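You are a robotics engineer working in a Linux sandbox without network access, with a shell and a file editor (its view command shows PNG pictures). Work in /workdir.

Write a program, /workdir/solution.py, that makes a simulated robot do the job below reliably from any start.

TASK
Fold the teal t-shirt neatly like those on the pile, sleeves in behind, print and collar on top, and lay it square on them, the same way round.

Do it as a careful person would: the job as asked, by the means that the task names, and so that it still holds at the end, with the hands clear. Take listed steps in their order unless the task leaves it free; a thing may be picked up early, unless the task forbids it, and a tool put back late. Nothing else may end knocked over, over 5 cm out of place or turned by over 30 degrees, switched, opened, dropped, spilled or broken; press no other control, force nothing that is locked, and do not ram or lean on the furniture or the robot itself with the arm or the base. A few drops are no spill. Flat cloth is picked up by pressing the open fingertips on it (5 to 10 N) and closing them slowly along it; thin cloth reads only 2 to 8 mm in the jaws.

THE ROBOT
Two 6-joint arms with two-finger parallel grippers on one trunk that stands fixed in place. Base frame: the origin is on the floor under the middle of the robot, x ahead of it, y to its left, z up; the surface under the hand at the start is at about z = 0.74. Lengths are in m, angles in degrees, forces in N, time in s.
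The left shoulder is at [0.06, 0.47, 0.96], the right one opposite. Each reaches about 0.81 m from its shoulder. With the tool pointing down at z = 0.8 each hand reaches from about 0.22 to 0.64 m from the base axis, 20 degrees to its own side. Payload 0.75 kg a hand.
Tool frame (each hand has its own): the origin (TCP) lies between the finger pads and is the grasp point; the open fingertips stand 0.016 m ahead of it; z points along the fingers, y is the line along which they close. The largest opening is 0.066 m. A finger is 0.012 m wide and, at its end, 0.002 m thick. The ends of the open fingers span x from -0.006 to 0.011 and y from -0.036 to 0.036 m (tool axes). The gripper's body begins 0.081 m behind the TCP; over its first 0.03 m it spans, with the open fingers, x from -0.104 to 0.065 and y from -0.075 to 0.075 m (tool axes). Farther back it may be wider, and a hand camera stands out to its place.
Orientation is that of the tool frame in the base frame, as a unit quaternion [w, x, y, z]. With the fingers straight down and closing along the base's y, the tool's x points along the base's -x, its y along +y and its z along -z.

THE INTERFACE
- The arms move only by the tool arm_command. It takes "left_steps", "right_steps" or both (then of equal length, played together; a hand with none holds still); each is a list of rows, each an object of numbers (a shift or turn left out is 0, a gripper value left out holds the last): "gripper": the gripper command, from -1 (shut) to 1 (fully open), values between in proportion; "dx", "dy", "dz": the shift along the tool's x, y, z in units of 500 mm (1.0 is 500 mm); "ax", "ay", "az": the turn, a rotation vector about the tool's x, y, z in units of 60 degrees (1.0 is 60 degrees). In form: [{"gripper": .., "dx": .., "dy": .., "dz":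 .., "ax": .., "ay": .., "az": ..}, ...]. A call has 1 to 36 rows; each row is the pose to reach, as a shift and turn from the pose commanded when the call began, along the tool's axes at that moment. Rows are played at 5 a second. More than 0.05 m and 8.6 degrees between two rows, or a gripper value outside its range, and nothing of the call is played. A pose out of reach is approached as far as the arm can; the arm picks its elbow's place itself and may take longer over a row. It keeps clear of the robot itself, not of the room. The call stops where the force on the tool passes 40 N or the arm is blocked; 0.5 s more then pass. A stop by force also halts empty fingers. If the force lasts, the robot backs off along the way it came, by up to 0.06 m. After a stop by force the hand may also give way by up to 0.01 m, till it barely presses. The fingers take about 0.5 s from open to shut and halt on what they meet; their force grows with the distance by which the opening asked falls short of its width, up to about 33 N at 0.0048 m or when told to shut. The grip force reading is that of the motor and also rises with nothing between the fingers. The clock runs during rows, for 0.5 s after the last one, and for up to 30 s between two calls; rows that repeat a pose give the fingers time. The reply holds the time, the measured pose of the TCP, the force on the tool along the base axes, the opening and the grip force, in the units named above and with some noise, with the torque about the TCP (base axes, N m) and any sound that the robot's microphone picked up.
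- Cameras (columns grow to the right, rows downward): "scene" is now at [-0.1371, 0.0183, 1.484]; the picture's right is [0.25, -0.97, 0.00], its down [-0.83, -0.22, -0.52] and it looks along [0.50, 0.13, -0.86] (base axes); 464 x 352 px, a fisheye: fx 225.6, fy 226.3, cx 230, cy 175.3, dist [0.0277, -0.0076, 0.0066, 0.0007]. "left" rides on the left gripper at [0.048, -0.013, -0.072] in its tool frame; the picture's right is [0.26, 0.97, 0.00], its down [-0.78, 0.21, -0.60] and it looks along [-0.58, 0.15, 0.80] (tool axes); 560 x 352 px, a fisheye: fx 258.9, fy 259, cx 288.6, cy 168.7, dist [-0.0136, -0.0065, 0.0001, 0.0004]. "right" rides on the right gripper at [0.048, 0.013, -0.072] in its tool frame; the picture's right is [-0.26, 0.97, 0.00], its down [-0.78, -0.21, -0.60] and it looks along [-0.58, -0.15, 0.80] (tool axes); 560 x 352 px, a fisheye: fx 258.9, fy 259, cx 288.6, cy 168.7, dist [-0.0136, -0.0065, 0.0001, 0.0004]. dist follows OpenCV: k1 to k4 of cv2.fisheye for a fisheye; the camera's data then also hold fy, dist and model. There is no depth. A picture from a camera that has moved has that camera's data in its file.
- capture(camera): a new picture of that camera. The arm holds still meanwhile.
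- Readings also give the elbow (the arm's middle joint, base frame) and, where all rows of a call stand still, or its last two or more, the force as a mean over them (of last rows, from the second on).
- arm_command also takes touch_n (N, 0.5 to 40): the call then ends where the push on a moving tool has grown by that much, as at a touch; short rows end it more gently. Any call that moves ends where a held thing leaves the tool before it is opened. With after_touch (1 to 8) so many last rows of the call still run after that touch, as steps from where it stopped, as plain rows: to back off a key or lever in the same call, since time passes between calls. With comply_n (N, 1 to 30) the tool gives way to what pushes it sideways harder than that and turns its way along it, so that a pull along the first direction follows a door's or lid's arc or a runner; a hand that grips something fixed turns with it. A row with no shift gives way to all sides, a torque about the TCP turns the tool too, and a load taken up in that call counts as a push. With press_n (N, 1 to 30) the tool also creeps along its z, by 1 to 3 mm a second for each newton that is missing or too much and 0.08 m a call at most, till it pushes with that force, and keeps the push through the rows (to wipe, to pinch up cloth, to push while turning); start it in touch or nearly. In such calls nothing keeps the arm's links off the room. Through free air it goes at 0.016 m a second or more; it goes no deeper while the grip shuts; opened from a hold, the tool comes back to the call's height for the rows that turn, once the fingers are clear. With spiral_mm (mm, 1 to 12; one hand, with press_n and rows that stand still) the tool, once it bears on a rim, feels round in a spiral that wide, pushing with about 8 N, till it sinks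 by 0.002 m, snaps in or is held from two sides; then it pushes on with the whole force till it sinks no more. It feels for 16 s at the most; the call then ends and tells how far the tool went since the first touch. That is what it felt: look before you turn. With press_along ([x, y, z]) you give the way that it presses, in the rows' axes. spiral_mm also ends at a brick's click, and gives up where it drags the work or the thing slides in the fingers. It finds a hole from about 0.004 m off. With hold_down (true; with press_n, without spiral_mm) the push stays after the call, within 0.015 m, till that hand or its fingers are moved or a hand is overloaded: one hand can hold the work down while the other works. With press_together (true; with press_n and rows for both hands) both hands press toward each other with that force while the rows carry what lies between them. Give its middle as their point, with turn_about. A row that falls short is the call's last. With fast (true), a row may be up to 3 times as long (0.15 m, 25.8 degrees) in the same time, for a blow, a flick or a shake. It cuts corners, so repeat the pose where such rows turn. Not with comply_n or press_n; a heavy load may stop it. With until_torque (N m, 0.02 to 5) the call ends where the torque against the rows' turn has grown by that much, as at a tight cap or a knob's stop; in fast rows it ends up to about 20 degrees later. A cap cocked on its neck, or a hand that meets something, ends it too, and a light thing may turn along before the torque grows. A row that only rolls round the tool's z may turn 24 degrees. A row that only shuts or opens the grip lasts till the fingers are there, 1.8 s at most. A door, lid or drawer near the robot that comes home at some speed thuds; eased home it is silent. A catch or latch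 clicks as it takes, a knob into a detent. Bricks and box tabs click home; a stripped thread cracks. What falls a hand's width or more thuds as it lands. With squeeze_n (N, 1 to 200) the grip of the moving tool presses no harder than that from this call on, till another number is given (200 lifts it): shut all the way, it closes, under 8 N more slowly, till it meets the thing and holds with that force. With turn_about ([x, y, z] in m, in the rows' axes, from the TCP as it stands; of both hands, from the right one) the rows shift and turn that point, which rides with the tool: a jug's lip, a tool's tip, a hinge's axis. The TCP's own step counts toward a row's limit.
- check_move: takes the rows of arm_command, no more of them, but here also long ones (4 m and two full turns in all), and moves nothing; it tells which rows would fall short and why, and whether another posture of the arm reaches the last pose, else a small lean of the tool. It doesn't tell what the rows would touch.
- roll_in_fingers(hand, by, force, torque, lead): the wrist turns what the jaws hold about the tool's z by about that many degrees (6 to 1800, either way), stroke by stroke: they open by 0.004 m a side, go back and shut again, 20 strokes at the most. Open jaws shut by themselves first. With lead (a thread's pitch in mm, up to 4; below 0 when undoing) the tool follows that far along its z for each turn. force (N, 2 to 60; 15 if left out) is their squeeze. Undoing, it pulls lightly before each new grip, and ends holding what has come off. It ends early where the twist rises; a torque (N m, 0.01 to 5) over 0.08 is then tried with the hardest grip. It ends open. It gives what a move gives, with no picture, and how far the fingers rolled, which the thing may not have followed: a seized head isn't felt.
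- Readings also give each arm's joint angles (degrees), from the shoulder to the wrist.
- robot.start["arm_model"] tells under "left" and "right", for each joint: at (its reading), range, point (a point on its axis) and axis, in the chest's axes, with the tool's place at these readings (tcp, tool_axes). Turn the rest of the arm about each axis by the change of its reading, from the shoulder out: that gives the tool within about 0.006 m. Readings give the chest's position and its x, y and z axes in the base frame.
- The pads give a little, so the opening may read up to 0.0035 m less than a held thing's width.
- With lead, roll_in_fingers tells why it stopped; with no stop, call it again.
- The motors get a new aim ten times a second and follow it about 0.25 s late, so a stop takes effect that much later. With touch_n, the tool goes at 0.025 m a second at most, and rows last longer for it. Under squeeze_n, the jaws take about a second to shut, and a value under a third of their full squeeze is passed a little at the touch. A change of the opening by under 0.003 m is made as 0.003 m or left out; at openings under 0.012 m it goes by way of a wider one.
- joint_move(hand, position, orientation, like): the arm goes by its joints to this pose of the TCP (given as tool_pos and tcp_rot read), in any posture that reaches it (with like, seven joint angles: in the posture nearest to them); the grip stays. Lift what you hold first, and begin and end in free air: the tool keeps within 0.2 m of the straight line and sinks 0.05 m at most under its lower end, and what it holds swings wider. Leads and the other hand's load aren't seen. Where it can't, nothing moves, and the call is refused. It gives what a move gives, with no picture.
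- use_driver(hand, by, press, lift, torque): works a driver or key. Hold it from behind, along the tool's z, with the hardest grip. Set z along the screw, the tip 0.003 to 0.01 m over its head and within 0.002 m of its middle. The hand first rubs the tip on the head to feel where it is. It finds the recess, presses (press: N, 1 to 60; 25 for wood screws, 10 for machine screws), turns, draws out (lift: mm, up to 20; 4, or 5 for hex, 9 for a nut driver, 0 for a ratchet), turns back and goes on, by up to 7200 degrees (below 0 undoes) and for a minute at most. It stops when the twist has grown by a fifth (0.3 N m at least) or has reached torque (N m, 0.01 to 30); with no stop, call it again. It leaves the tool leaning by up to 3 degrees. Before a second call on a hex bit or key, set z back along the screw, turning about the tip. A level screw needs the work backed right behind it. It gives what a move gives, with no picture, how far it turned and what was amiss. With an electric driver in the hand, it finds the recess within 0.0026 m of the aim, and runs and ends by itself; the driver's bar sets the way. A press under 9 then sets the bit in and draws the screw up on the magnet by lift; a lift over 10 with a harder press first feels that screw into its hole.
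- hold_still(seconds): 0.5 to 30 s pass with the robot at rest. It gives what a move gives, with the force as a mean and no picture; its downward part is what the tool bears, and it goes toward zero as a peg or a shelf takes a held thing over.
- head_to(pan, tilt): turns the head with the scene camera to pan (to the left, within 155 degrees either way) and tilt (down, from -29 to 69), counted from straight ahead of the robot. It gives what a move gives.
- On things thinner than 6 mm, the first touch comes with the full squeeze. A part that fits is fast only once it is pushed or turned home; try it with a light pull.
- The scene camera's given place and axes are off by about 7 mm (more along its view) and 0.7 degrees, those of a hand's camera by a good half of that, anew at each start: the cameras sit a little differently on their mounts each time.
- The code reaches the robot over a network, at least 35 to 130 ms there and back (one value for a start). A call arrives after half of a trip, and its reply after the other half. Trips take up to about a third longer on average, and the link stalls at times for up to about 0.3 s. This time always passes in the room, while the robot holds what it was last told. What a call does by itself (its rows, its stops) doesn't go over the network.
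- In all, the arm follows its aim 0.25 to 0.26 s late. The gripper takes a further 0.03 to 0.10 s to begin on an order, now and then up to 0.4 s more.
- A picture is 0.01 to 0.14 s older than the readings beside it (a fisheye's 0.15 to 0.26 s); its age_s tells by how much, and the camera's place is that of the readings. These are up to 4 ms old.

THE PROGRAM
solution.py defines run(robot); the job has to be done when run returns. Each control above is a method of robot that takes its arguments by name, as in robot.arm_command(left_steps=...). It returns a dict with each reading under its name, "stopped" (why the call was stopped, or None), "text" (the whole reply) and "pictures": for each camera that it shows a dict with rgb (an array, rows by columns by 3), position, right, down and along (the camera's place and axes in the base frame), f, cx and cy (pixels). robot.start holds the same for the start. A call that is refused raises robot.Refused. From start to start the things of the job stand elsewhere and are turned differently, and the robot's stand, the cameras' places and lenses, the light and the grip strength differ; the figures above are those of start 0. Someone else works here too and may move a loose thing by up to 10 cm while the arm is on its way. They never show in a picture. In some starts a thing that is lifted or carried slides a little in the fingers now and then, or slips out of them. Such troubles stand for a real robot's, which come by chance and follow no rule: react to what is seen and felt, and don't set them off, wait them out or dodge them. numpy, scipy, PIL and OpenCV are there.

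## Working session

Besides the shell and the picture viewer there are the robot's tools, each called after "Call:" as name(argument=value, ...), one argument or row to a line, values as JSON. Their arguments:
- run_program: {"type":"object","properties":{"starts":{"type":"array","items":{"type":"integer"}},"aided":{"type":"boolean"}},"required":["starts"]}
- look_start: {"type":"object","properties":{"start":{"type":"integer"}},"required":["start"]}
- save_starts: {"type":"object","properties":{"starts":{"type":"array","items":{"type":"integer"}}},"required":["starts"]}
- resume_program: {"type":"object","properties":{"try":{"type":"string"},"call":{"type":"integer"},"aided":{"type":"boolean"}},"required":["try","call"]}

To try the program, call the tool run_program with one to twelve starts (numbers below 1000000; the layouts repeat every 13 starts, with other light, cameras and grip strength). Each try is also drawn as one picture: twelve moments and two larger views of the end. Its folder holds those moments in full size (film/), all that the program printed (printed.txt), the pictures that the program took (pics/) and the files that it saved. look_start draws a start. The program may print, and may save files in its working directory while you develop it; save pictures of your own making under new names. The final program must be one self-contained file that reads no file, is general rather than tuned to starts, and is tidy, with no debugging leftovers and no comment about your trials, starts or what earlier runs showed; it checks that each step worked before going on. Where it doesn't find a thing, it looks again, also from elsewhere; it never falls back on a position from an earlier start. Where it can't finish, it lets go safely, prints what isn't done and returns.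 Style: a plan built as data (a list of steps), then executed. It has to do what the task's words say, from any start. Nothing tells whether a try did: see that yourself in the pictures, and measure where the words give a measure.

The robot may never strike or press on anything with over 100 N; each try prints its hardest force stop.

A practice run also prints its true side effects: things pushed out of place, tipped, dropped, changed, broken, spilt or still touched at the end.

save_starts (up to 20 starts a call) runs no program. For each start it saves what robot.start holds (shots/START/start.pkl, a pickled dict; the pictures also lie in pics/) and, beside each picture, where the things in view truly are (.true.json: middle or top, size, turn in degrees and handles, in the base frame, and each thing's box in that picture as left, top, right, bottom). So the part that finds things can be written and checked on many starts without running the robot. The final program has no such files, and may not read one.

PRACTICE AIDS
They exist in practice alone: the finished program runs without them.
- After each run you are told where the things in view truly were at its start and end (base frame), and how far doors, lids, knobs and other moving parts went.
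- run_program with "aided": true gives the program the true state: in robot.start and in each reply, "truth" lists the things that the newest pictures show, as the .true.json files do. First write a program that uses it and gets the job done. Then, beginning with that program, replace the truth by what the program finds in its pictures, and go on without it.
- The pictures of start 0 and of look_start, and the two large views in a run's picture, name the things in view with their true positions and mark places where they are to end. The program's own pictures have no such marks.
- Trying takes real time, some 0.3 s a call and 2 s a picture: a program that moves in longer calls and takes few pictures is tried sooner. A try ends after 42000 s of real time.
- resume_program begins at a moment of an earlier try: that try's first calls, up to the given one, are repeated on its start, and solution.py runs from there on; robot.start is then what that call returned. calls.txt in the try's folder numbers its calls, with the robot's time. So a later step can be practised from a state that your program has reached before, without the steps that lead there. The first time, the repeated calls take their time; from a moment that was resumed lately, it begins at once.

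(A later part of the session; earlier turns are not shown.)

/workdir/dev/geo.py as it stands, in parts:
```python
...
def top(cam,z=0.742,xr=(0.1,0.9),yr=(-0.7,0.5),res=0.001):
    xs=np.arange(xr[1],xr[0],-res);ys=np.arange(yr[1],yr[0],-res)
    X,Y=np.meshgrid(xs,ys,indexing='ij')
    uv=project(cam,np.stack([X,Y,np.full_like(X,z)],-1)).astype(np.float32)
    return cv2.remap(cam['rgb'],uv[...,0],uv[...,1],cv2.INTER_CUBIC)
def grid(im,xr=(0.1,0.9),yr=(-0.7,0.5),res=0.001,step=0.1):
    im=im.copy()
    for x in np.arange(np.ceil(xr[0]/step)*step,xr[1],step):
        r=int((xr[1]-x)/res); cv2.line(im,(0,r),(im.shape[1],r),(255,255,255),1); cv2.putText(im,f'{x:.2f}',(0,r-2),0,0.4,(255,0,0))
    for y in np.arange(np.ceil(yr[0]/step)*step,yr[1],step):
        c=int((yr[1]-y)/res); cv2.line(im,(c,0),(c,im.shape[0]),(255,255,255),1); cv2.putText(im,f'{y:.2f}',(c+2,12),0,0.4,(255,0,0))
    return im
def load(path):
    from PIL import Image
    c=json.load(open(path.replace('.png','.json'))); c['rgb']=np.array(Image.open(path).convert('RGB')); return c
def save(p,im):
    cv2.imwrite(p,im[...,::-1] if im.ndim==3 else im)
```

View /workdir/dev/t.png

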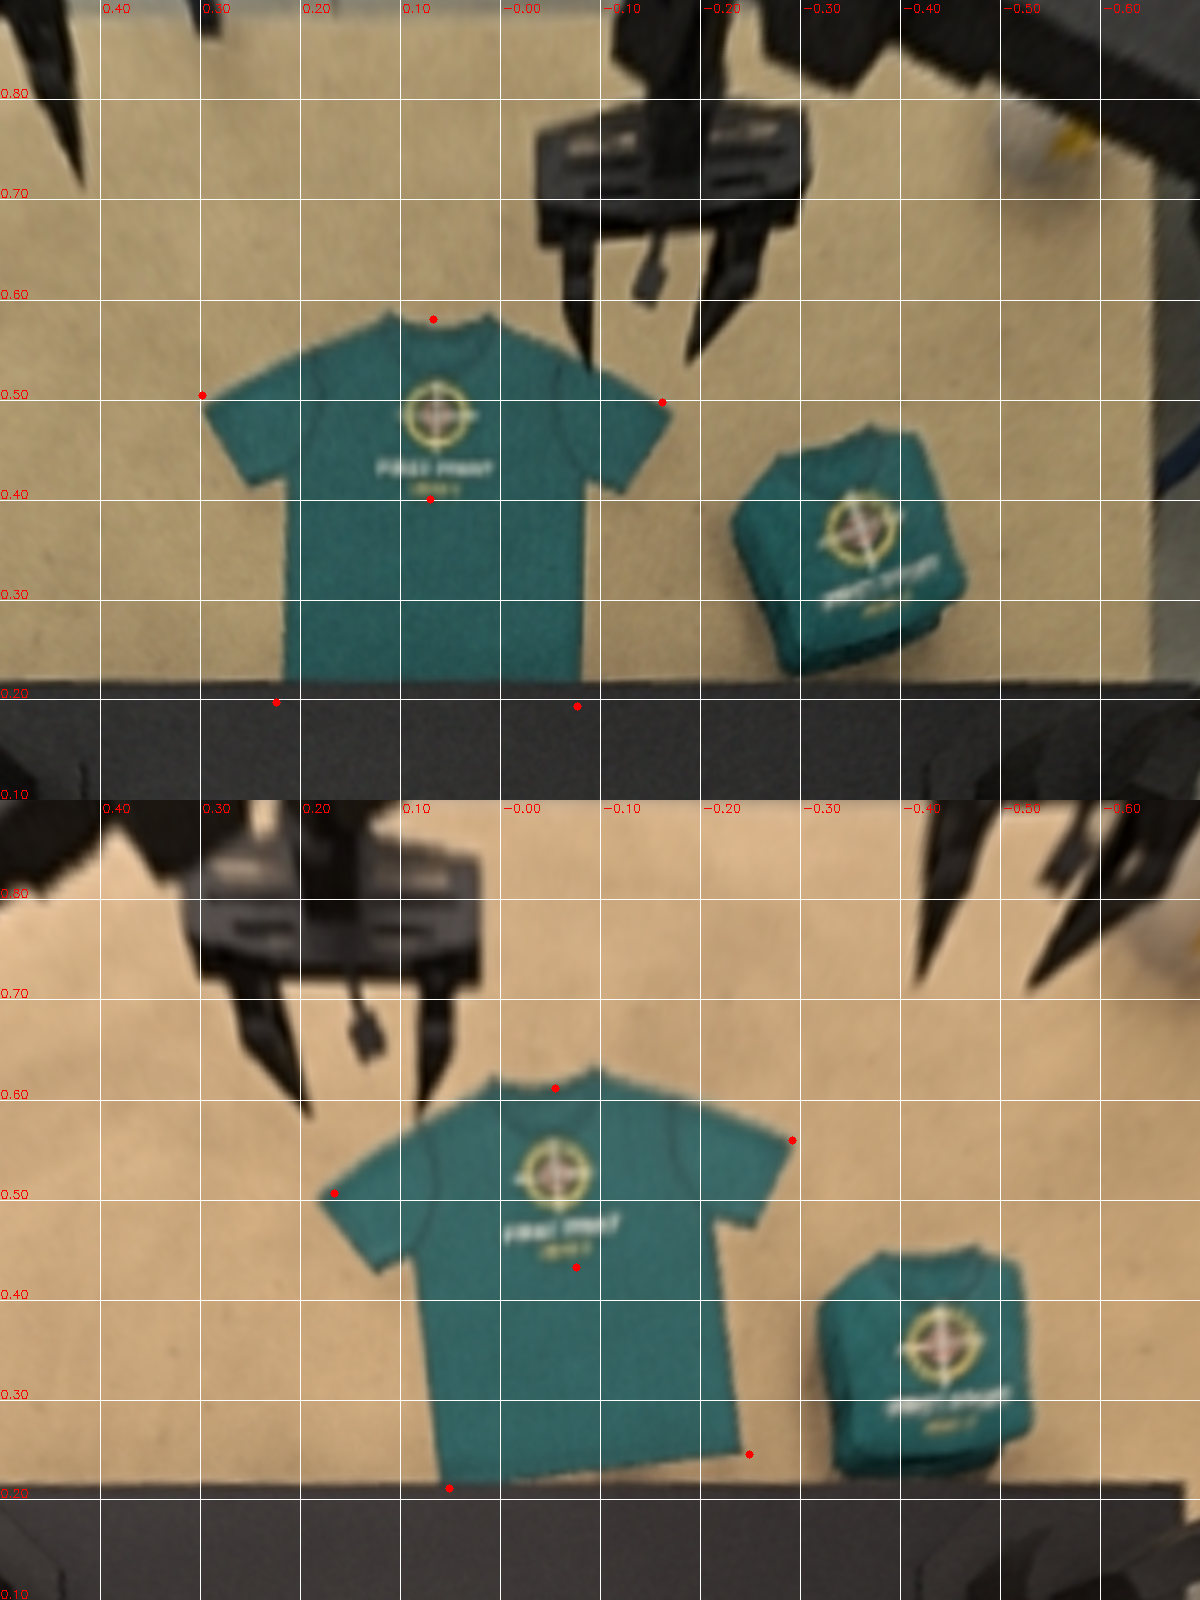

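```bash
cd /workdir; pip list 2>/dev/null | head -40; which gcc g++ cc clang; cat > dev/lib0.py <<'E'
import time
import numpy as np, cv2
from scipy.spatial.transform import Rotation as Rot, Slerp
HANDS=('left','right')
DOWN=np.array([[-1.,0,0],[0,1,0],[0,0,-1]])
def quat_R(q): return Rot.from_quat([q[1],q[2],q[3],q[0]]).as_matrix()
def rotv(v): return Rot.from_rotvec(v).as_matrix()
def ori(yaw=0,lean=0,toward=0):
    """fingers down, turned by yaw about z, tips leaning by lean toward azimuth"""
    a=np.radians(toward)
    return rotv(np.radians(lean)*np.array([np.sin(a),-np.cos(a),0]))@rotv([0,0,np.radians(yaw)])@DOWN
class Arms:
    def __init__(s,robot):
        s.r=robot; s.last=robot.start
        s.cmd={h:s.meas(h) for h in HANDS}
        s.grip={h:1.0 for h in HANDS}
    def meas(s,h): return np.array(s.last[h+'_tool_pos']),quat_R(s.last[h+'_tcp_rot'])
    def row(s,h,p,R,g):
        p0,R0=s.cmd[h]
        d=R0.T@(p-p0)/0.5; a=Rot.from_matrix(R0.T@R).as_rotvec()/np.radians(60)
        return dict(dx=d[0],dy=d[1],dz=d[2],ax=a[0],ay=a[1],az=a[2],gripper=g)
    def play(s,tr,**kw):
        n=len(next(iter(tr.values())))
        for i in range(0,n,36):
            args={h+'_steps':[{k:float(v) for k,v in s.row(h,*w).items()} for w in t[i:i+36]] for h,t in tr.items()}
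            s.last=s.r.arm_command(**args,**kw)
            for h,t in tr.items():
                w=t[i:i+36][-1]; s.cmd[h]=(w[0],w[1]); s.grip[h]=w[2]
            if s.last['stopped']:
                print('STOP',s.last['stopped'])
                for h in tr: s.cmd[h]=s.meas(h)
                break
        return s.last
    def path(s,way,step=0.04,turn=8,hold=0,**kw):
        """way: {hand:[(p,R[,g]),...]} equal lengths"""
        tr={h:[] for h in way}; cur={h:(s.cmd[h][0],s.cmd[h][1],s.grip[h]) for h in way}
        for k in range(len(next(iter(way.values())))):
            n=1; tg={}
            for h in way:
                w=way[h][k]; p=np.array(w[0],float) if w[0] is not None else cur[h][0]; R=w[1] if w[1] is not None else cur[h][1]; g=w[2] if len(w)>2 else cur[h][2]
                tg[h]=(p,R,g)
                n=max(n,int(np.ceil(np.linalg.norm(p-cur[h][0])/step)),int(np.ceil(np.degrees(Rot.from_matrix(cur[h][1].T@R).magnitude())/turn)))
            for h in way:
                p0,R0,g0=cur[h]; p,R,g=tg[h]; v=Rot.from_matrix(R0.T@R).as_rotvec()
                for i in range(1,n+1): t=i/n; tr[h].append((p0+(p-p0)*t,R0@rotv(v*t),g0+(g-g0)*t))
                cur[h]=tg[h]
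        for h in way: tr[h]+=[tr[h][-1]]*hold
        return s.play(tr,**kw)
    def go(s,step=0.04,turn=8,hold=0,kw={},**t): return s.path({h:[w] for h,w in t.items()},step,turn,hold,**kw)
    def show(s,tag,hands=HANDS):
        for h in hands:
            p,R=s.meas(h); pc,Rc=s.cmd[h]
            print(f"{tag} t={s.last['time_s']:.1f} {h} p={np.round(p,4)} err={np.round((p-pc)*1000,1)} rerr={np.round(np.degrees(Rot.from_matrix(R@Rc.T).as_rotvec()),1)} F={s.last[h+'_contact_force']} T={s.last[h+'_torque']} w={s.last[h+'_width']} g={s.last[h+'_grasp_force']}")
    def snap(s,*cams):
        return [s.r.capture(camera=c) for c in cams]
E
cat > dev/e1.py <<'E'
def run(robot):
    A=Arms(robot)
    t0=time.time()
    r=robot.head_to(pan=-10,tilt=52); print(r['text']); print(r.keys(), r['pictures'].keys())
    A.go(left=([0.30,0.38,0.95],ori(0)),right=([0.25,-0.33,0.95],ori(0)),hold=2); A.show('out')
    print(A.last['text']); print(A.last.keys(), A.last['pictures'].keys())
    r=A.snap('scene','right'); print(r[0].keys(), r[0]['text'], r[0].get('truth'))
    A.go(left=([0.28,0.10,0.95],ori(0)),right=([0.22,-0.40,0.84],ori(0,20,0)),hold=2); A.show('out')
    A.snap('left','right')
    # pinch on the left fold line at the shoulder and a side view from the right hand
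    A.go(left=([0.42,0.16,0.79],ori(0)),right=([0.36,-0.12,0.88],ori(90,20,90)),hold=2); A.show('above')
    print(robot.check_move(left_steps=[dict(dz=0.02)])['text'])
    A.go(left=([0.42,0.16,0.765],ori(0)),hold=2,step=0.01); A.show('near')
    p,R=A.cmd['left']
    A.play({'left':[(p,R,1.0)]*10},press_n=7); A.show('press'); print(A.last['text'])
    A.snap('left','right')
    A.play({'left':[(p,R,1-2*(i+1)/10) for i in range(10)]+[(p,R,-1)]*2},press_n=7); A.show('shut'); print(A.last['text'])
    A.snap('left','right')
    A.go(left=(p+[0,0,0.06],None),step=0.02,hold=2); A.show('lift')
    A.snap('left','right','scene')
    A.go(left=(p+[0,0,0.18],None),step=0.02,hold=2); A.show('lift')
    A.snap('left','right','scene')
    A.go(left=(p+[0,0,0.35],None),step=0.03,hold=2); A.show('lift')
    A.snap('left','right','scene')
    print('wall',time.time()-t0)
E
cat dev/lib0.py dev/e1.py > solution.py
```

```text
which: no gcc in (/usr/local/sbin:/usr/local/bin:/usr/sbin:/usr/bin:/sbin:/bin)
which: no g++ in (/usr/local/sbin:/usr/local/bin:/usr/sbin:/usr/bin:/sbin:/bin)
which: no cc in (/usr/local/sbin:/usr/local/bin:/usr/sbin:/usr/bin:/sbin:/bin)
which: no clang in (/usr/local/sbin:/usr/local/bin:/usr/sbin:/usr/bin:/sbin:/bin)
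```

Call:
run_program(
  starts=[12],
  aided=true,
)

```text
start 12: the program ran to its end; ended at 29 s after 28 calls; force stops 0; side effects: sample tee is still touched; picture: runs/002_start12/film.png
truly, at the start (base frame, m): teal t-shirt middle [0.401, 0.07, 0.742], its own corners (two of the hem, then the upper outer ends) [[0.198, 0.224, 0.742], [0.194, -0.077, 0.742], [0.498, -0.162, 0.743], [0.505, 0.298, 0.743]], the middle of its top edge [0.581, 0.067, 0.742], 100% lying open; folded teal t-shirt middle [0.337, -0.327, 0.791], turned -72.0 degrees; folded teal t-shirt middle [0.335, -0.318, 0.77], turned -71.0 degrees; folded teal t-shirt middle [0.332, -0.326, 0.75], turned -73.0 degrees
truly, at the end (base frame, m): teal t-shirt middle [0.416, 0.153, 0.95], its own corners (two of the hem, then the upper outer ends) [[0.382, 0.17, 0.892], [0.37, 0.122, 0.787], [0.466, 0.11, 0.781], [0.408, 0.182, 0.947]], the middle of its top edge [0.422, 0.189, 0.928], 16% lying open; folded teal t-shirt middle [0.337, -0.327, 0.791], turned -72.0 degrees; folded teal t-shirt middle [0.335, -0.318, 0.77], turned -71.0 degrees; folded teal t-shirt middle [0.332, -0.326, 0.75], turned -73.0 degrees
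5]
right_mean force: [-5.82, -5.47, 0.68]
right_torque: [0.0, -0.1, -0.11]
right_width: 0.0659
right_grasp_force: 0.0
right_joint angles: [43.5, 18.9, 0.0, 101.8, 19.6, 46.9, -58.1]
right_elbow: [0.172, -0.364, 1.2239]
left joints allow a turn about the tool's z of: [210.0, -130.0]
chest position: [-0.0002, 0.0001, 0.96]
chest axes: [[1.0, 0.0, 0.0002], [0.0, 1.0, 0.0], [-0.0002, 0.0, 1.0]]
head pan, tilt: [-9.9, 52.0]
shut t=22.4 left p=[0.427  0.1587 0.7587] err=[ 7.  -1.3 -6.3] rerr=[-0.2 -1.3  0.2] F=[0.6, 0.3, 8.8] T=[-0.02, 0.11, -0.05] w=0.0061 g=3.7
shut t=22.4 right p=[ 0.3596 -0.1177  0.8837] err=[-0.4  2.3  3.7] rerr=[ 0.  -0.1 -0.3] F=[-3.6, -4.1, 0.8] T=[-0.01, -0.06, -0.08] w=0.0659 g=0.1
time_s: 22.4
left_tool_pos: [0.427, 0.1587, 0.7587]
left_tcp_rot: [0.011, -0.002, 1.0, -0.002]
left_contact_force: [0.6, 0.3, 8.8]
left_mean force: [-3.51, 3.41, 10.23]
left_torque: [-0.02, 0.11, -0.05]
left_width: 0.0061
left_grasp_force: 3.7
left_joint angles: [40.6, 41.4, 0.0, 87.2, -0.8, 50.3, 41.3]
left_elbow: [0.2449, 0.312, 1.146]
right_tool_pos: [0.3596, -0.1177, 0.8837]
right_tcp_rot: [0.124, -0.694, 0.698, 0.122]
right_contact_force: [-3.6, -4.1, 0.8]
right_mean force: [-4.42, -4.32, 0.79]
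right_torque: [-0.01, -0.06, -0.08]
right_width: 0.0659
right_grasp_force: 0.1
right_joint angles: [43.5, 19.0, 0.0, 101.6, 19.7, 46.9, -58.1]
right_elbow: [0.172, -0.364, 1.2239]
left joints allow a turn about the tool's z of: [210.0, -130.0]
chest position: [-0.0001, 0.0001, 0.96]
chest axes: [[1.0, 0.0, 0.0002], [0.0, 1.0, 0.0], [-0.0002, 0.0, 1.0]]
head pan, tilt: [-9.9, 52.0]
lift t=24.0 left p=[0.4199 0.1636 0.8004] err=[ -0.1   3.6 -24.6] rerr=[1.1 0.6 0.5] F=[-0.4, 1.0, -4.7] T=[-0.17, -0.04, 0.11] w=0.003 g=32.9
lift t=24.0 right p=[ 0.3596 -0.1175  0.8837] err=[-0.4  2.5  3.7] rerr=[ 0.  -0.1 -0.3] F=[-3.3, -3.4, -0.1] T=[-0.04, -0.05, -0.12] w=0.0659 g=0.0
lift t=26.6 left p=[0.4208 0.1628 0.9182] err=[  0.8   2.8 -26.8] rerr=[1.4 0.8 0.3] F=[0.9, -0.5, -5.3] T=[-0.1, -0.12, 0.11] w=0.003 g=32.4
lift t=26.6 right p=[ 0.3596 -0.1173  0.8837] err=[-0.4  2.7  3.7] rerr=[ 0.  -0.1 -0.3] F=[-3.4, -2.3, 0.9] T=[-0.03, -0.07, -0.06] w=0.0659 g=0.2
lift t=28.9 left p=[0.4195 0.1627 1.0987] err=[ -0.5   2.7 -16.3] rerr=[ 0.5 -0.2  0.3] F=[-12.2, 11.9, -8.5] T=[-0.09, -0.06, 0.08] w=0.003 g=33.2
lift t=28.9 right p=[ 0.3596 -0.1172  0.8837] err=[-0.4  2.8  3.7] rerr=[ 0.  -0.1 -0.3] F=[-2.3, -3.3, 1.7] T=[0.0, -0.06, -0.06] w=0.0659 g=0.1
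wall 359.7795076370239
```

```bash
cd /workdir; ls runs/002_start12 runs/002_start12/pics | head -60; cat runs/002_start12/calls.txt | cut -c1-150; grep -v -E "^(left_|right_|chest|head|time_s)" runs/002_start12/printed.txt | cut -c1-400
```

```text
runs/002_start12:
calls.txt
film
film.png
pics
printed.txt
solution.py

runs/002_start12/pics:
000_left.json
000_left.png
000_right.json
000_right.png
000_scene.json
000_scene.png
003_scene.json
003_scene.png
004_right.json
004_right.png
006_left.json
006_left.png
007_right.json
007_right.png
013_left.json
013_left.png
014_right.json
014_right.png
017_left.json
017_left.png
018_right.json
018_right.png
020_left.json
020_left.png
021_right.json
021_right.png
022_scene.json
022_scene.png
024_left.json
024_left.png
025_right.json
025_right.png
026_scene.json
026_scene.png
028_left.json
028_left.png
029_right.json
029_right.png
030_scene.json
030_scene.png
1 1.3 s head_to
2 3.6 s arm_command
3 3.7 s capture
4 3.7 s capture
5 6.3 s arm_command
6 6.3 s capture
7 6.4 s capture
8 9.8 s arm_command
9 9.8 s check_move
10 11.4 s arm_command
11 13.9 s arm_command
12 14.0 s capture
13 14.0 s capture
14 22.4 s arm_command
15 22.4 s capture
16 22.5 s capture
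17 24.0 s arm_command
18 24.1 s capture
19 24.1 s capture
20 24.2 s capture
21 26.6 s arm_command
22 26.6 s capture
23 26.7 s capture
24 26.7 s capture
25 28.9 s arm_command
26 28.9 s capture
27 29.0 s capture
28 29.0 s capture
dict_keys(['stopped', 'text', 'time_s', 'left_tool_pos', 'left_tcp_rot', 'left_contact_force', 'left_torque', 'left_width', 'left_grasp_force', 'left_joint angles', 'left_elbow', 'right_tool_pos', 'right_tcp_rot', 'right_contact_force', 'right_torque', 'right_width', 'right_grasp_force', 'right_joint angles', 'right_elbow', 'chest position', 'chest axes', 'head pan, tilt', 'truth', 'pictures']) di
out t=3.6 left p=[0.301  0.3784 0.9493] err=[ 1.  -1.6 -0.7] rerr=[-0.1 -0.3 -0.2] F=[7.0, -2.2, 1.8] T=[-0.04, 0.14, 0.0] w=0.0659 g=0.0
out t=3.6 right p=[ 0.2503 -0.3265  0.9482] err=[ 0.3  3.5 -1.8] rerr=[ 0.6 -0.1  0.1] F=[4.8, 5.7, 0.7] T=[-0.14, 0.07, -0.12] w=0.0659 g=0.1
left joints allow a turn about the tool's z of: [190.0, -150.0]
right joints allow a turn about the tool's z of: [140.0, -210.0]
dict_keys(['stopped', 'text', 'time_s', 'left_tool_pos', 'left_tcp_rot', 'left_contact_force', 'left_mean force', 'left_torque', 'left_width', 'left_grasp_force', 'left_joint angles', 'left_elbow', 'right_tool_pos', 'right_tcp_rot', 'right_contact_force', 'right_mean force', 'right_torque', 'right_width', 'right_grasp_force', 'right_joint angles', 'right_elbow', "left joints allow a turn about the
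dict_keys(['stopped', 'text', 'taken', 'truth', 'pictures']) taken [{'name': 'teal t-shirt', 'centre': [0.401, 0.07, 0.742], 'corners': [[0.498, -0.162, 0.743], [0.505, 0.298, 0.743], [0.198, 0.224, 0.742], [0.194, -0.077, 0.742]], 'top_z': 0.749, 'own_corners': [[0.198, 0.224, 0.742], [0.194, -0.077, 0.742], [0.498, -0.162, 0.743], [0.505, 0.298, 0.743]], 'lies_open': 1.0, 'neck': [0.581, 0.067, 
out t=6.3 left p=[0.2814 0.1024 0.9489] err=[ 1.4  2.4 -1.1] rerr=[ 0.5 -0.3  0. ] F=[-5.2, 9.3, -1.2] T=[-0.15, 0.04, -0.11] w=0.0659 g=0.0
out t=6.3 right p=[ 0.222  -0.3962  0.841 ] err=[2.  3.8 1. ] rerr=[ 1.  -0.5 -0.4] F=[1.9, -0.6, 4.0] T=[-0.13, 0.06, 0.01] w=0.0659 g=0.0
above t=9.8 left p=[0.4212 0.1598 0.7909] err=[ 1.2 -0.2  0.9] rerr=[ 0.5 -0.2  0. ] F=[-8.5, 6.3, 2.0] T=[0.11, 0.05, 0.07] w=0.0659 g=0.0
above t=9.8 right p=[ 0.3593 -0.1192  0.8831] err=[-0.7  0.8  3.1] rerr=[-0.   0.  -0.5] F=[-7.1, -6.2, -0.1] T=[-0.01, -0.1, -0.13] w=0.0659 g=0.0
every row is in reach
near t=11.4 left p=[0.4235 0.1576 0.771 ] err=[ 3.5 -2.4  6. ] rerr=[-0.1 -0.8 -0. ] F=[0.6, -2.1, 2.7] T=[0.1, 0.08, 0.07] w=0.0659 g=0.1
near t=11.4 right p=[ 0.3593 -0.1189  0.8832] err=[-0.7  1.1  3.2] rerr=[-0.   0.  -0.5] F=[-6.5, -5.7, 1.4] T=[0.0, -0.1, -0.15] w=0.0659 g=0.1
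press t=13.9 left p=[0.4237 0.1575 0.759 ] err=[ 3.7 -2.5 -6. ] rerr=[-0.2 -0.8 -0. ] F=[-2.4, 0.9, 8.9] T=[0.22, -0.07, 0.07] w=0.0659 g=0.2
press t=13.9 right p=[ 0.3594 -0.1186  0.8833] err=[-0.6  1.4  3.3] rerr=[-0.  -0.  -0.4] F=[-4.8, -4.7, 1.5] T=[0.0, -0.1, -0.11] w=0.0659 g=0.0
left joints allow a turn about the tool's z of: [210.0, -130.0]
shut t=22.4 left p=[0.427  0.1587 0.7587] err=[ 7.  -1.3 -6.3] rerr=[-0.2 -1.3  0.2] F=[0.6, 0.3, 8.8] T=[-0.02, 0.11, -0.05] w=0.0061 g=3.7
shut t=22.4 right p=[ 0.3596 -0.1177  0.8837] err=[-0.4  2.3  3.7] rerr=[ 0.  -0.1 -0.3] F=[-3.6, -4.1, 0.8] T=[-0.01, -0.06, -0.08] w=0.0659 g=0.1
left joints allow a turn about the tool's z of: [210.0, -130.0]
lift t=24.0 left p=[0.4199 0.1636 0.8004] err=[ -0.1   3.6 -24.6] rerr=[1.1 0.6 0.5] F=[-0.4, 1.0, -4.7] T=[-0.17, -0.04, 0.11] w=0.003 g=32.9
lift t=24.0 right p=[ 0.3596 -0.1175  0.8837] err=[-0.4  2.5  3.7] rerr=[ 0.  -0.1 -0.3] F=[-3.3, -3.4, -0.1] T=[-0.04, -0.05, -0.12] w=0.0659 g=0.0
lift t=26.6 left p=[0.4208 0.1628 0.9182] err=[  0.8   2.8 -26.8] rerr=[1.4 0.8 0.3] F=[0.9, -0.5, -5.3] T=[-0.1, -0.12, 0.11] w=0.003 g=32.4
lift t=26.6 right p=[ 0.3596 -0.1173  0.8837] err=[-0.4  2.7  3.7] rerr=[ 0.  -0.1 -0.3] F=[-3.4, -2.3, 0.9] T=[-0.03, -0.07, -0.06] w=0.0659 g=0.2
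lift t=28.9 left p=[0.4195 0.1627 1.0987] err=[ -0.5   2.7 -16.3] rerr=[ 0.5 -0.2  0.3] F=[-12.2, 11.9, -8.5] T=[-0.09, -0.06, 0.08] w=0.003 g=33.2
lift t=28.9 right p=[ 0.3596 -0.1172  0.8837] err=[-0.4  2.8  3.7] rerr=[ 0.  -0.1 -0.3] F=[-2.3, -3.3, 1.7] T=[0.0, -0.06, -0.06] w=0.0659 g=0.1
wall 359.7795076370239
```

View /workdir/runs/002_start12/film.png

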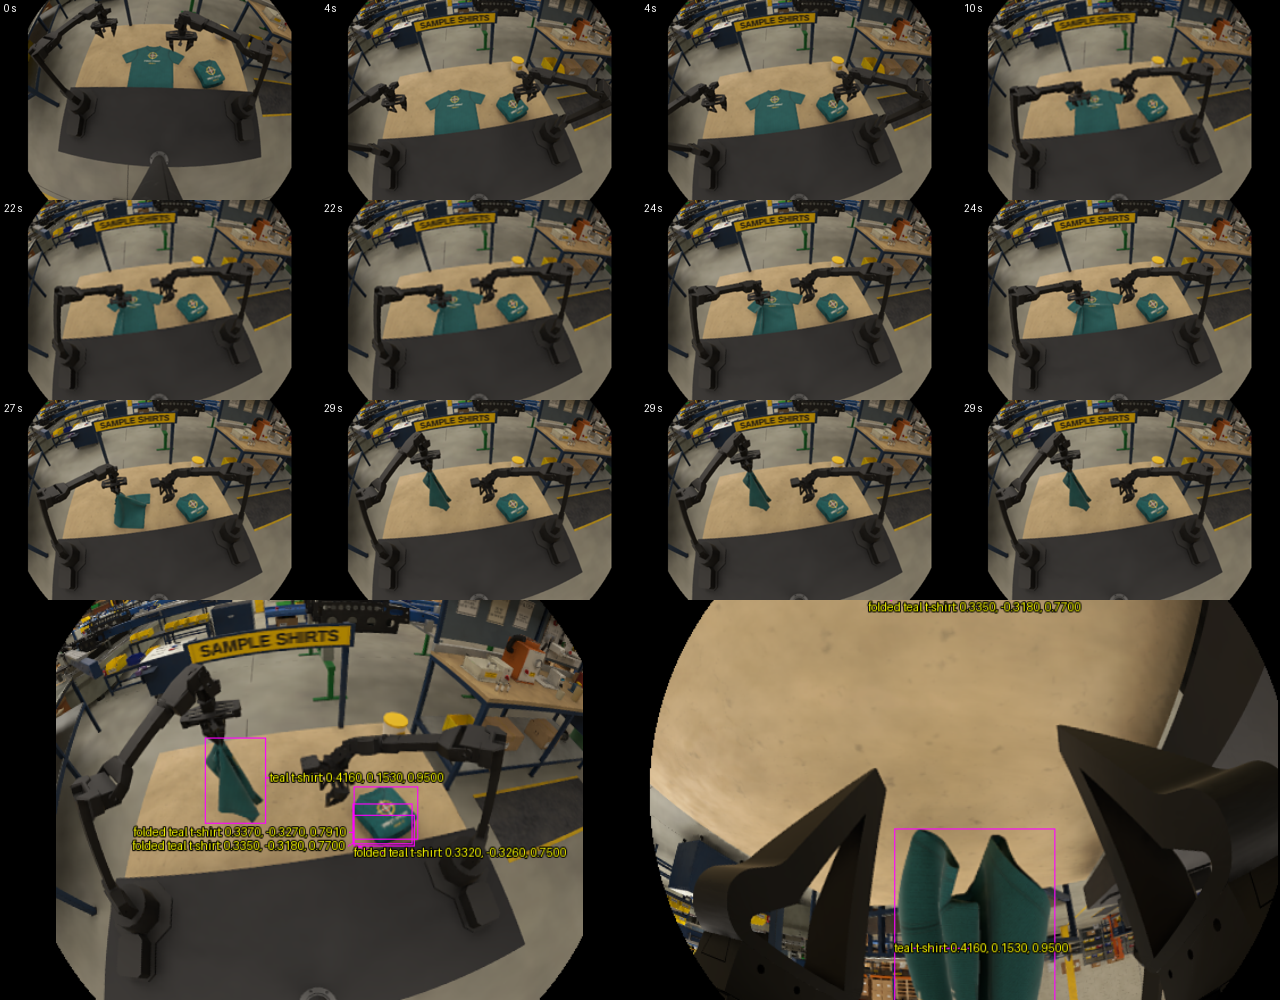

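```bash
cd /workdir; cat > dev/sheet.py <<'E'
import sys,glob,os
from PIL import Image, ImageDraw
def sheet(run,names,out,cols=3,scale=1.0):
    fs=[]
    for n in names: fs+=sorted(glob.glob(f'{run}/pics/{n}.png'))
    W,H=int(560*scale),int(352*scale)
    rows=(len(fs)+cols-1)//cols
    o=Image.new('RGB',(W*cols,H*rows))
    for i,f in enumerate(fs):
        im=Image.open(f).convert('RGB')
        if 'scene' not in f: im=im.rotate(180)
        im=im.resize((int(im.width*scale),int(im.height*scale)),Image.LANCZOS)
        ImageDraw.Draw(im).text((5,5),os.path.basename(f),fill=(255,255,0))
        o.paste(im,((i%cols)*W,(i//cols)*H))
    o.save(out)
if __name__=='__main__':
    run=glob.glob(f'/workdir/runs/{sys.argv[1]}*')[0]
    sheet(run,sys.argv[4:],'/workdir/dev/t.png',int(sys.argv[2]),float(sys.argv[3]))
E
python3 dev/sheet.py 002 3 1 004_* 006_* 007_* 013_* 014_* 017_* 018_* 020_* 021_* 024_* 025_* 028_*
```

```text
(no output)
```

View /workdir/dev/t.png

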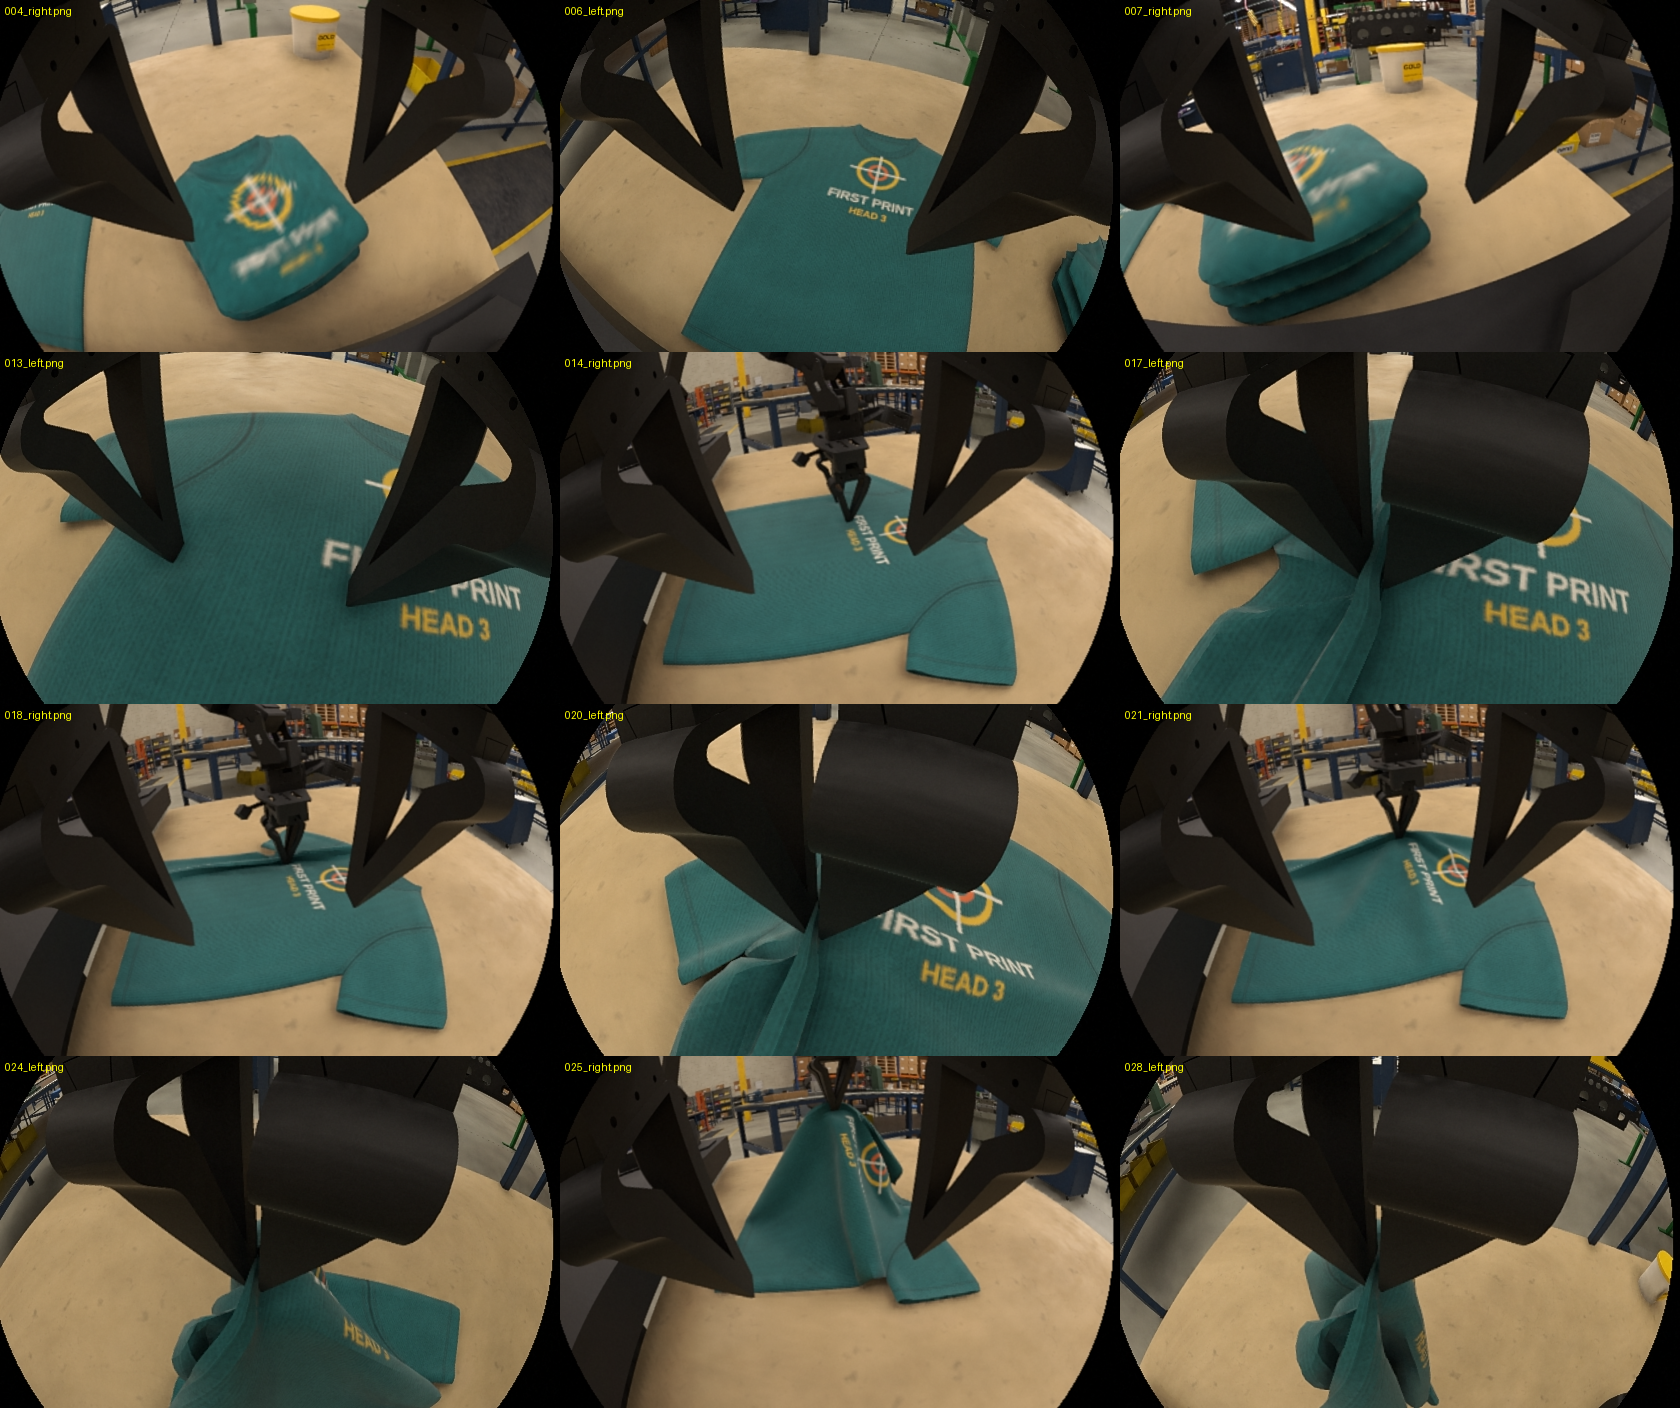

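```bash
cd /workdir
cat > dev/reach.py <<'E'
import json,numpy as np
from lib0 import *
SH={'left':np.array([0.06,0.47,0.96]),'right':np.array([0.06,-0.47,0.96])}
def margin(h,tip,R):
    W=np.asarray(tip)-R[:,2]*0.216-SH[h]; r=np.hypot(W[0],W[1]); z=W[2]
    # farthest horizontal reach at this wrist height
    a,b=0.306,0.300; ez=a*np.cos(np.radians(81))
    if z>ez*2: mx=np.sqrt((a+b-0.002)**2-z*z)
    else: mx=a*np.sin(np.radians(81))+np.sqrt(b*b-(z-ez)**2)
    return mx-r
if __name__=='__main__':
  for s in range(13):
    t=json.load(open(f'../shots/{s}/pics/000_scene.true.json'))['things'][0]
    c=np.array(t['own_corners'])[:,:2]; hem=(c[0]+c[1])/2; u=np.array(t['neck'][:2])-hem; u/=np.linalg.norm(u); v=np.array([-u[1],u[0]]); yaw=np.degrees(np.arctan2(u[1],u[0]))
    o=f'{s} hem {np.round(hem,3)} yaw {yaw:.0f} '
    for side,(hf,hn) in ((1,('left','right')),(-1,('right','left'))):
        pf=np.r_[hem+u*0.345+v*0.09*side,0.742]; pn=np.r_[hem+u*0.04+v*0.09*side,0.742]
        o+=f'| side {side} far '+' '.join(f'{margin(hf,pf,ori(yaw,l,yaw))*100:.0f}' for l in (0,20,30,40))+' near '+' '.join(f'{margin(hn,pn,ori(yaw,l,yaw))*100:.0f}' for l in (0,20))
    print(o)
E
cd dev; python3 reach.py; python3 -c "
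from geo import *
import glob
# plate edge from two viewpoints
c=load('../runs/002_start12/pics/007_right.png'); d=load('../runs/002_start12/pics/003_scene.png'); e=load('../runs/002_start12/pics/006_left.png')
ims=[]
for z in (0.76,0.80):
    ims.append(np.hstack([grid(top(k,z,(0.05,0.35),yr,0.001),(0.05,0.35),yr,0.001,0.05) for k,yr in ((c,(-0.6,-0.2)),(d,(-0.6,-0.2)),(e,(0,0.4)))]))
save('t.png',np.vstack(ims))
"
```

```text
0 hem [ 0.222 -0.006] yaw 11 | side 1 far 2 7 8 10 near 1 4| side -1 far -8 -2 0 2 near 0 1
1 hem [0.248 0.055] yaw 2 | side 1 far -2 4 6 8 near -6 -4| side -1 far -10 -4 -2 -1 near 4 7
2 hem [0.22  0.046] yaw -8 | side 1 far -4 2 4 6 near -4 -3| side -1 far -2 3 4 6 near 5 8
3 hem [ 0.268 -0.033] yaw -2 | side 1 far -10 -5 -2 -1 near 2 4| side -1 far -5 1 4 5 near -5 -2
4 hem [ 0.296 -0.135] yaw 14 | side 1 far -10 -6 -5 -4 near 10 14| side -1 far -8 -1 2 4 near -15 -14
5 hem [0.292 0.086] yaw -20 | side 1 far -12 -5 -3 -0 near -10 -10| side -1 far -3 0 2 2 near 6 11
6 hem [ 0.22  -0.055] yaw -2 | side 1 far -8 -3 -0 1 near 6 7| side -1 far 1 6 9 10 near -5 -3
7 hem [ 0.238 -0.08 ] yaw 9 | side 1 far -5 -1 1 2 near 7 10| side -1 far -4 2 5 7 near -8 -7
8 hem [ 0.229 -0.102] yaw 7 | side 1 far -7 -2 -1 0 near 9 13| side -1 far -1 5 7 9 near -9 -9
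9 hem [ 0.229 -0.099] yaw 7 | side 1 far -7 -2 -1 0 near 9 12| side -1 far -1 5 7 9 near -9 -8
10 hem [ 0.232 -0.018] yaw 17 | side 1 far 3 8 9 10 near 2 5| side -1 far -11 -4 -2 0 near -1 -1
11 hem [ 0.296 -0.094] yaw 2 | side 1 far -14 -9 -7 -6 near 6 9| side -1 far -6 1 3 5 near -11 -9
12 hem [0.196 0.074] yaw -1 | side 1 far 2 8 11 12 near -6 -5| side -1 far -6 -1 1 2 near 8 10
```

View /workdir/dev/t.png

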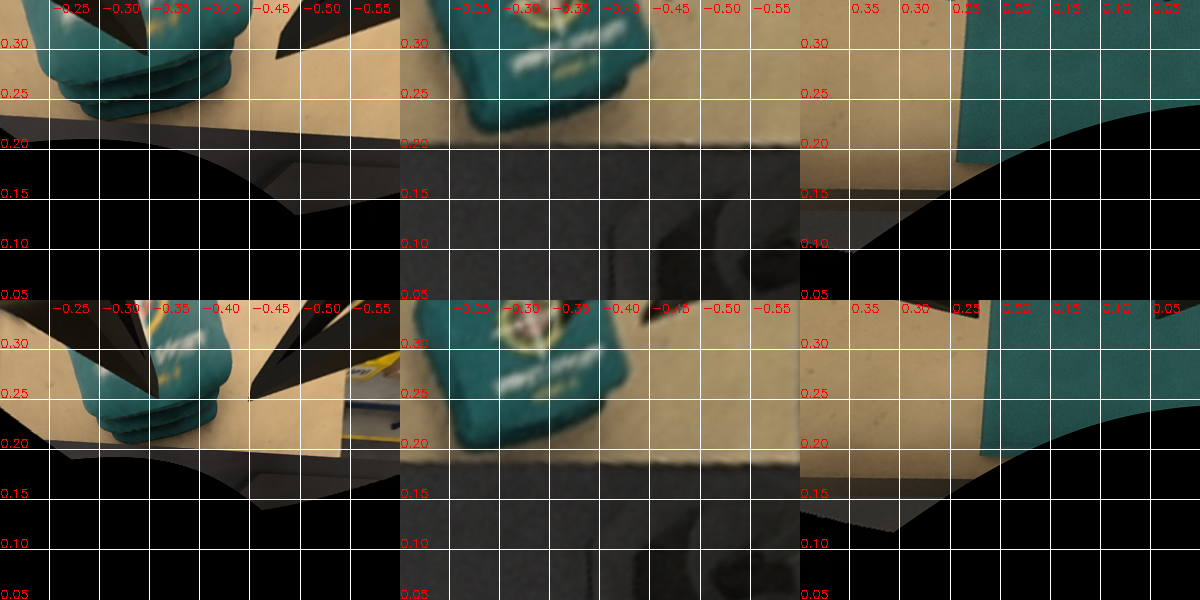

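```bash
cd /workdir; cat >> dev/lib0.py <<'E'
TIP=np.array([0.0025,0,0.016]); ZT=0.742
def gv(w): return float(np.clip(2*w/0.066-1,-1,1))
def tcp(tip,R): return np.asarray(tip,float)-R@TIP
def W(xy,h,R,g=None):
    p=tcp([xy[0],xy[1],ZT+h],R)
    return (p,R) if g is None else (p,R,g)
SH={'left':np.array([0.06,0.47,0.96]),'right':np.array([0.06,-0.47,0.96])}
def margin(h,tip,R):
    Wp=np.asarray(tip)-R[:,2]*0.216-SH[h]; r=np.hypot(Wp[0],Wp[1]); z=Wp[2]
    a,b=0.306,0.300; ez=a*np.cos(np.radians(81))
    mx=np.sqrt(max(0,(a+b-0.002)**2-z*z)) if z>ez*2 else a*np.sin(np.radians(81))+np.sqrt(b*b-(z-ez)**2)
    return mx-r
def reach_lean(h,xy,yaw,need=0.02):
    best=None
    for l in (0,10,-10,20,-20,30,-30,40,-40):
        m=margin(h,[xy[0],xy[1],ZT],ori(yaw,l,yaw))
        if m>=need: return l
        if best is None or m>best[0]: best=(m,l)
    return best[1]
def truth(A,name='teal t-shirt',cam='scene'):
    r=A.r.capture(camera=cam)
    for t in r.get('truth',[]):
        if t['name']==name:
            if name=='teal t-shirt': print('TRUTH',t['own_corners'],t['neck'],'top',t['top_z'],'open',t['lies_open'])
            return t
MODEL=np.array([[0,0.1505],[0,-0.1505],[0.306,-0.23],[0.306,0.23],[0.385,0]])
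def fit(t,idx):
    P=np.array(t['own_corners']+[t['neck']])[idx,:2]; M=MODEL[idx]
    a=(P-P.mean(0)); b=(M-M.mean(0)); th=np.arctan2((b[:,0]*a[:,1]-b[:,1]*a[:,0]).sum(),(a*b).sum())
    R=np.array([[np.cos(th),-np.sin(th)],[np.sin(th),np.cos(th)]]); o=P.mean(0)-R@M.mean(0)
    print('fit',np.round(o,3),round(np.degrees(th),1),'res',np.round(np.linalg.norm(M@R.T+o-P,axis=1)*1000))
    return o,np.degrees(th)
def R2(yaw): a=np.radians(yaw); return np.array([[np.cos(a),-np.sin(a)],[np.sin(a),np.cos(a)]])
def pinch(A,tg,w,depth=0.012,base=0.0,n=6):
    A.path({h:[W(xy,base+0.05,R,gv(w))] for h,(xy,R) in tg.items()},step=0.048,turn=8.4)
    A.path({h:[W(xy,base+0.012,R),W(xy,base,R),W(xy,base-depth,R)] for h,(xy,R) in tg.items()},step=0.02,hold=1); A.show('press',tg)
    A.play({h:[W(xy,base-depth+0.0003*(i%2),R,gv(w*(1-(i+1)/n))) for i in range(n)]+[W(xy,base-depth,R,-1.)] for h,(xy,R) in tg.items()}); A.show('shut',tg)
E
cat > dev/e2.py <<'E'
def fold_under(A,o,yaw,side,w,H,S,lean_top,lean_end,over):
    R=R2(yaw); d=R@np.array([0,side]); az=np.degrees(np.arctan2(-d[1],-d[0]))
    P={'left':o+R@[0.335,0.09*side],'right':o+R@[0.035,0.09*side]}; Y={'left':yaw-180,'right':yaw}
    pinch(A,{h:(P[h],ori(Y[h])) for h in HANDS},w)
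    u=R@np.array([1.,0]); T={'left':u*0.003,'right':-u*0.003}
    A.path({h:[W(P[h]+T[h]-d*0.01,0.03,ori(Y[h])),W(P[h]+T[h]-d*S,H,ori(Y[h],lean_top,az))] for h in HANDS},step=0.025,hold=2); A.show('top')
    A.snap('left','right'); truth(A)
    A.path({h:[W(P[h]+T[h]-d*(S*0.5-0.01),H*0.5,ori(Y[h],lean_top,az))] for h in HANDS},step=0.02); 
    A.snap('left','right')
    A.path({h:[W(P[h]+T[h]+d*over,0.008,ori(Y[h],lean_end,az))] for h in HANDS},step=0.02); A.show('down')
    A.snap('left','right')
    A.path({h:[W(P[h]+d*over,0.012,ori(Y[h],lean_end,az),gv(0.02)),W(P[h]+d*over,0.0125,ori(Y[h],lean_end,az),gv(0.02)),W(P[h]+d*(over+0.015),0.05,ori(Y[h],lean_end,az)),W(P[h]+(u*0.08 if h=='left' else -u*0.08),0.14,ori(Y[h]),1.)] for h in HANDS},step=0.04)
    A.snap('left','right')
def run(robot):
    A=Arms(robot); t0=time.time()
    robot.head_to(pan=-10,tilt=52)
    t=truth(A); o,yaw=fit(t,[0,1,2,3,4])
    k=int(np.argmin([abs(yaw-y) for y in (11,-20,-1)])); print('variant',k)
    w0=(0.04,0.066,0.03)[k]; w1=(0.05,0.066,0.04)[k]
    G={'left':np.array([0.28,0.12]),'right':np.array([0.10,-0.10])}; C=np.array([0.195,0])
    c0=o+R2(yaw)@C; c1=np.array([0.42,0.04]); 
    def at(h,c,y): return c+R2(y)@(G[h]-C)
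    L0={h:reach_lean(h,at(h,c0,yaw),yaw) for h in HANDS}; L1={h:reach_lean(h,at(h,c1,90),90) for h in HANDS}; print(L0,L1)
    pinch(A,{h:(at(h,c0,yaw),ori(yaw,L0[h],yaw)) for h in HANDS},w0)
    A.snap('left','right')
    way={h:[] for h in HANDS}
    for s in np.linspace(0,1,19):
        y=yaw+(90-yaw)*s; c=c0+(c1-c0)*s+np.sin(np.pi*s)*np.array([0.03,0.02])
        for h in HANDS: way[h].append(W(at(h,c,y),0.012,ori(y,L0[h]+(L1[h]-L0[h])*s,y)))
    A.path(way); A.show('turned'); truth(A)
    A.path({h:[W(at(h,c1,90),0.008,ori(90,L1[h],90),gv(w0)),W(at(h,c1,90),0.0085,ori(90,L1[h],90),gv(w0)),W(at(h,c1,90),0.12,ori(90,L1[h],90))] for h in HANDS},step=0.04)
    A.snap('left','right')
    robot.joint_move(hand='left',position=[0.45,0.28,0.88],orientation=[float(x) for x in np.roll(Rot.from_matrix(ori(-90)).as_quat(),1)])
    A.last=robot.hold_still(seconds=0.5); A.cmd['left']=(np.array([0.45,0.28,0.88]),ori(-90)); A.show('jm')
    t=truth(A); o,yaw=fit(t,[0,1,2,3,4])
    fold_under(A,o,yaw,-1,w1,0.145,0.15,25,5,-0.015)
    t=truth(A); o,yaw=fit(t,[0,3,4])
    fold_under(A,o,yaw,1,w1,0.135,0.14,25,20,-0.015)
    t=truth(A)
    print('wall',time.time()-t0)
E
cat dev/lib0.py dev/e2.py > solution.py
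```

```text
(no output)
```

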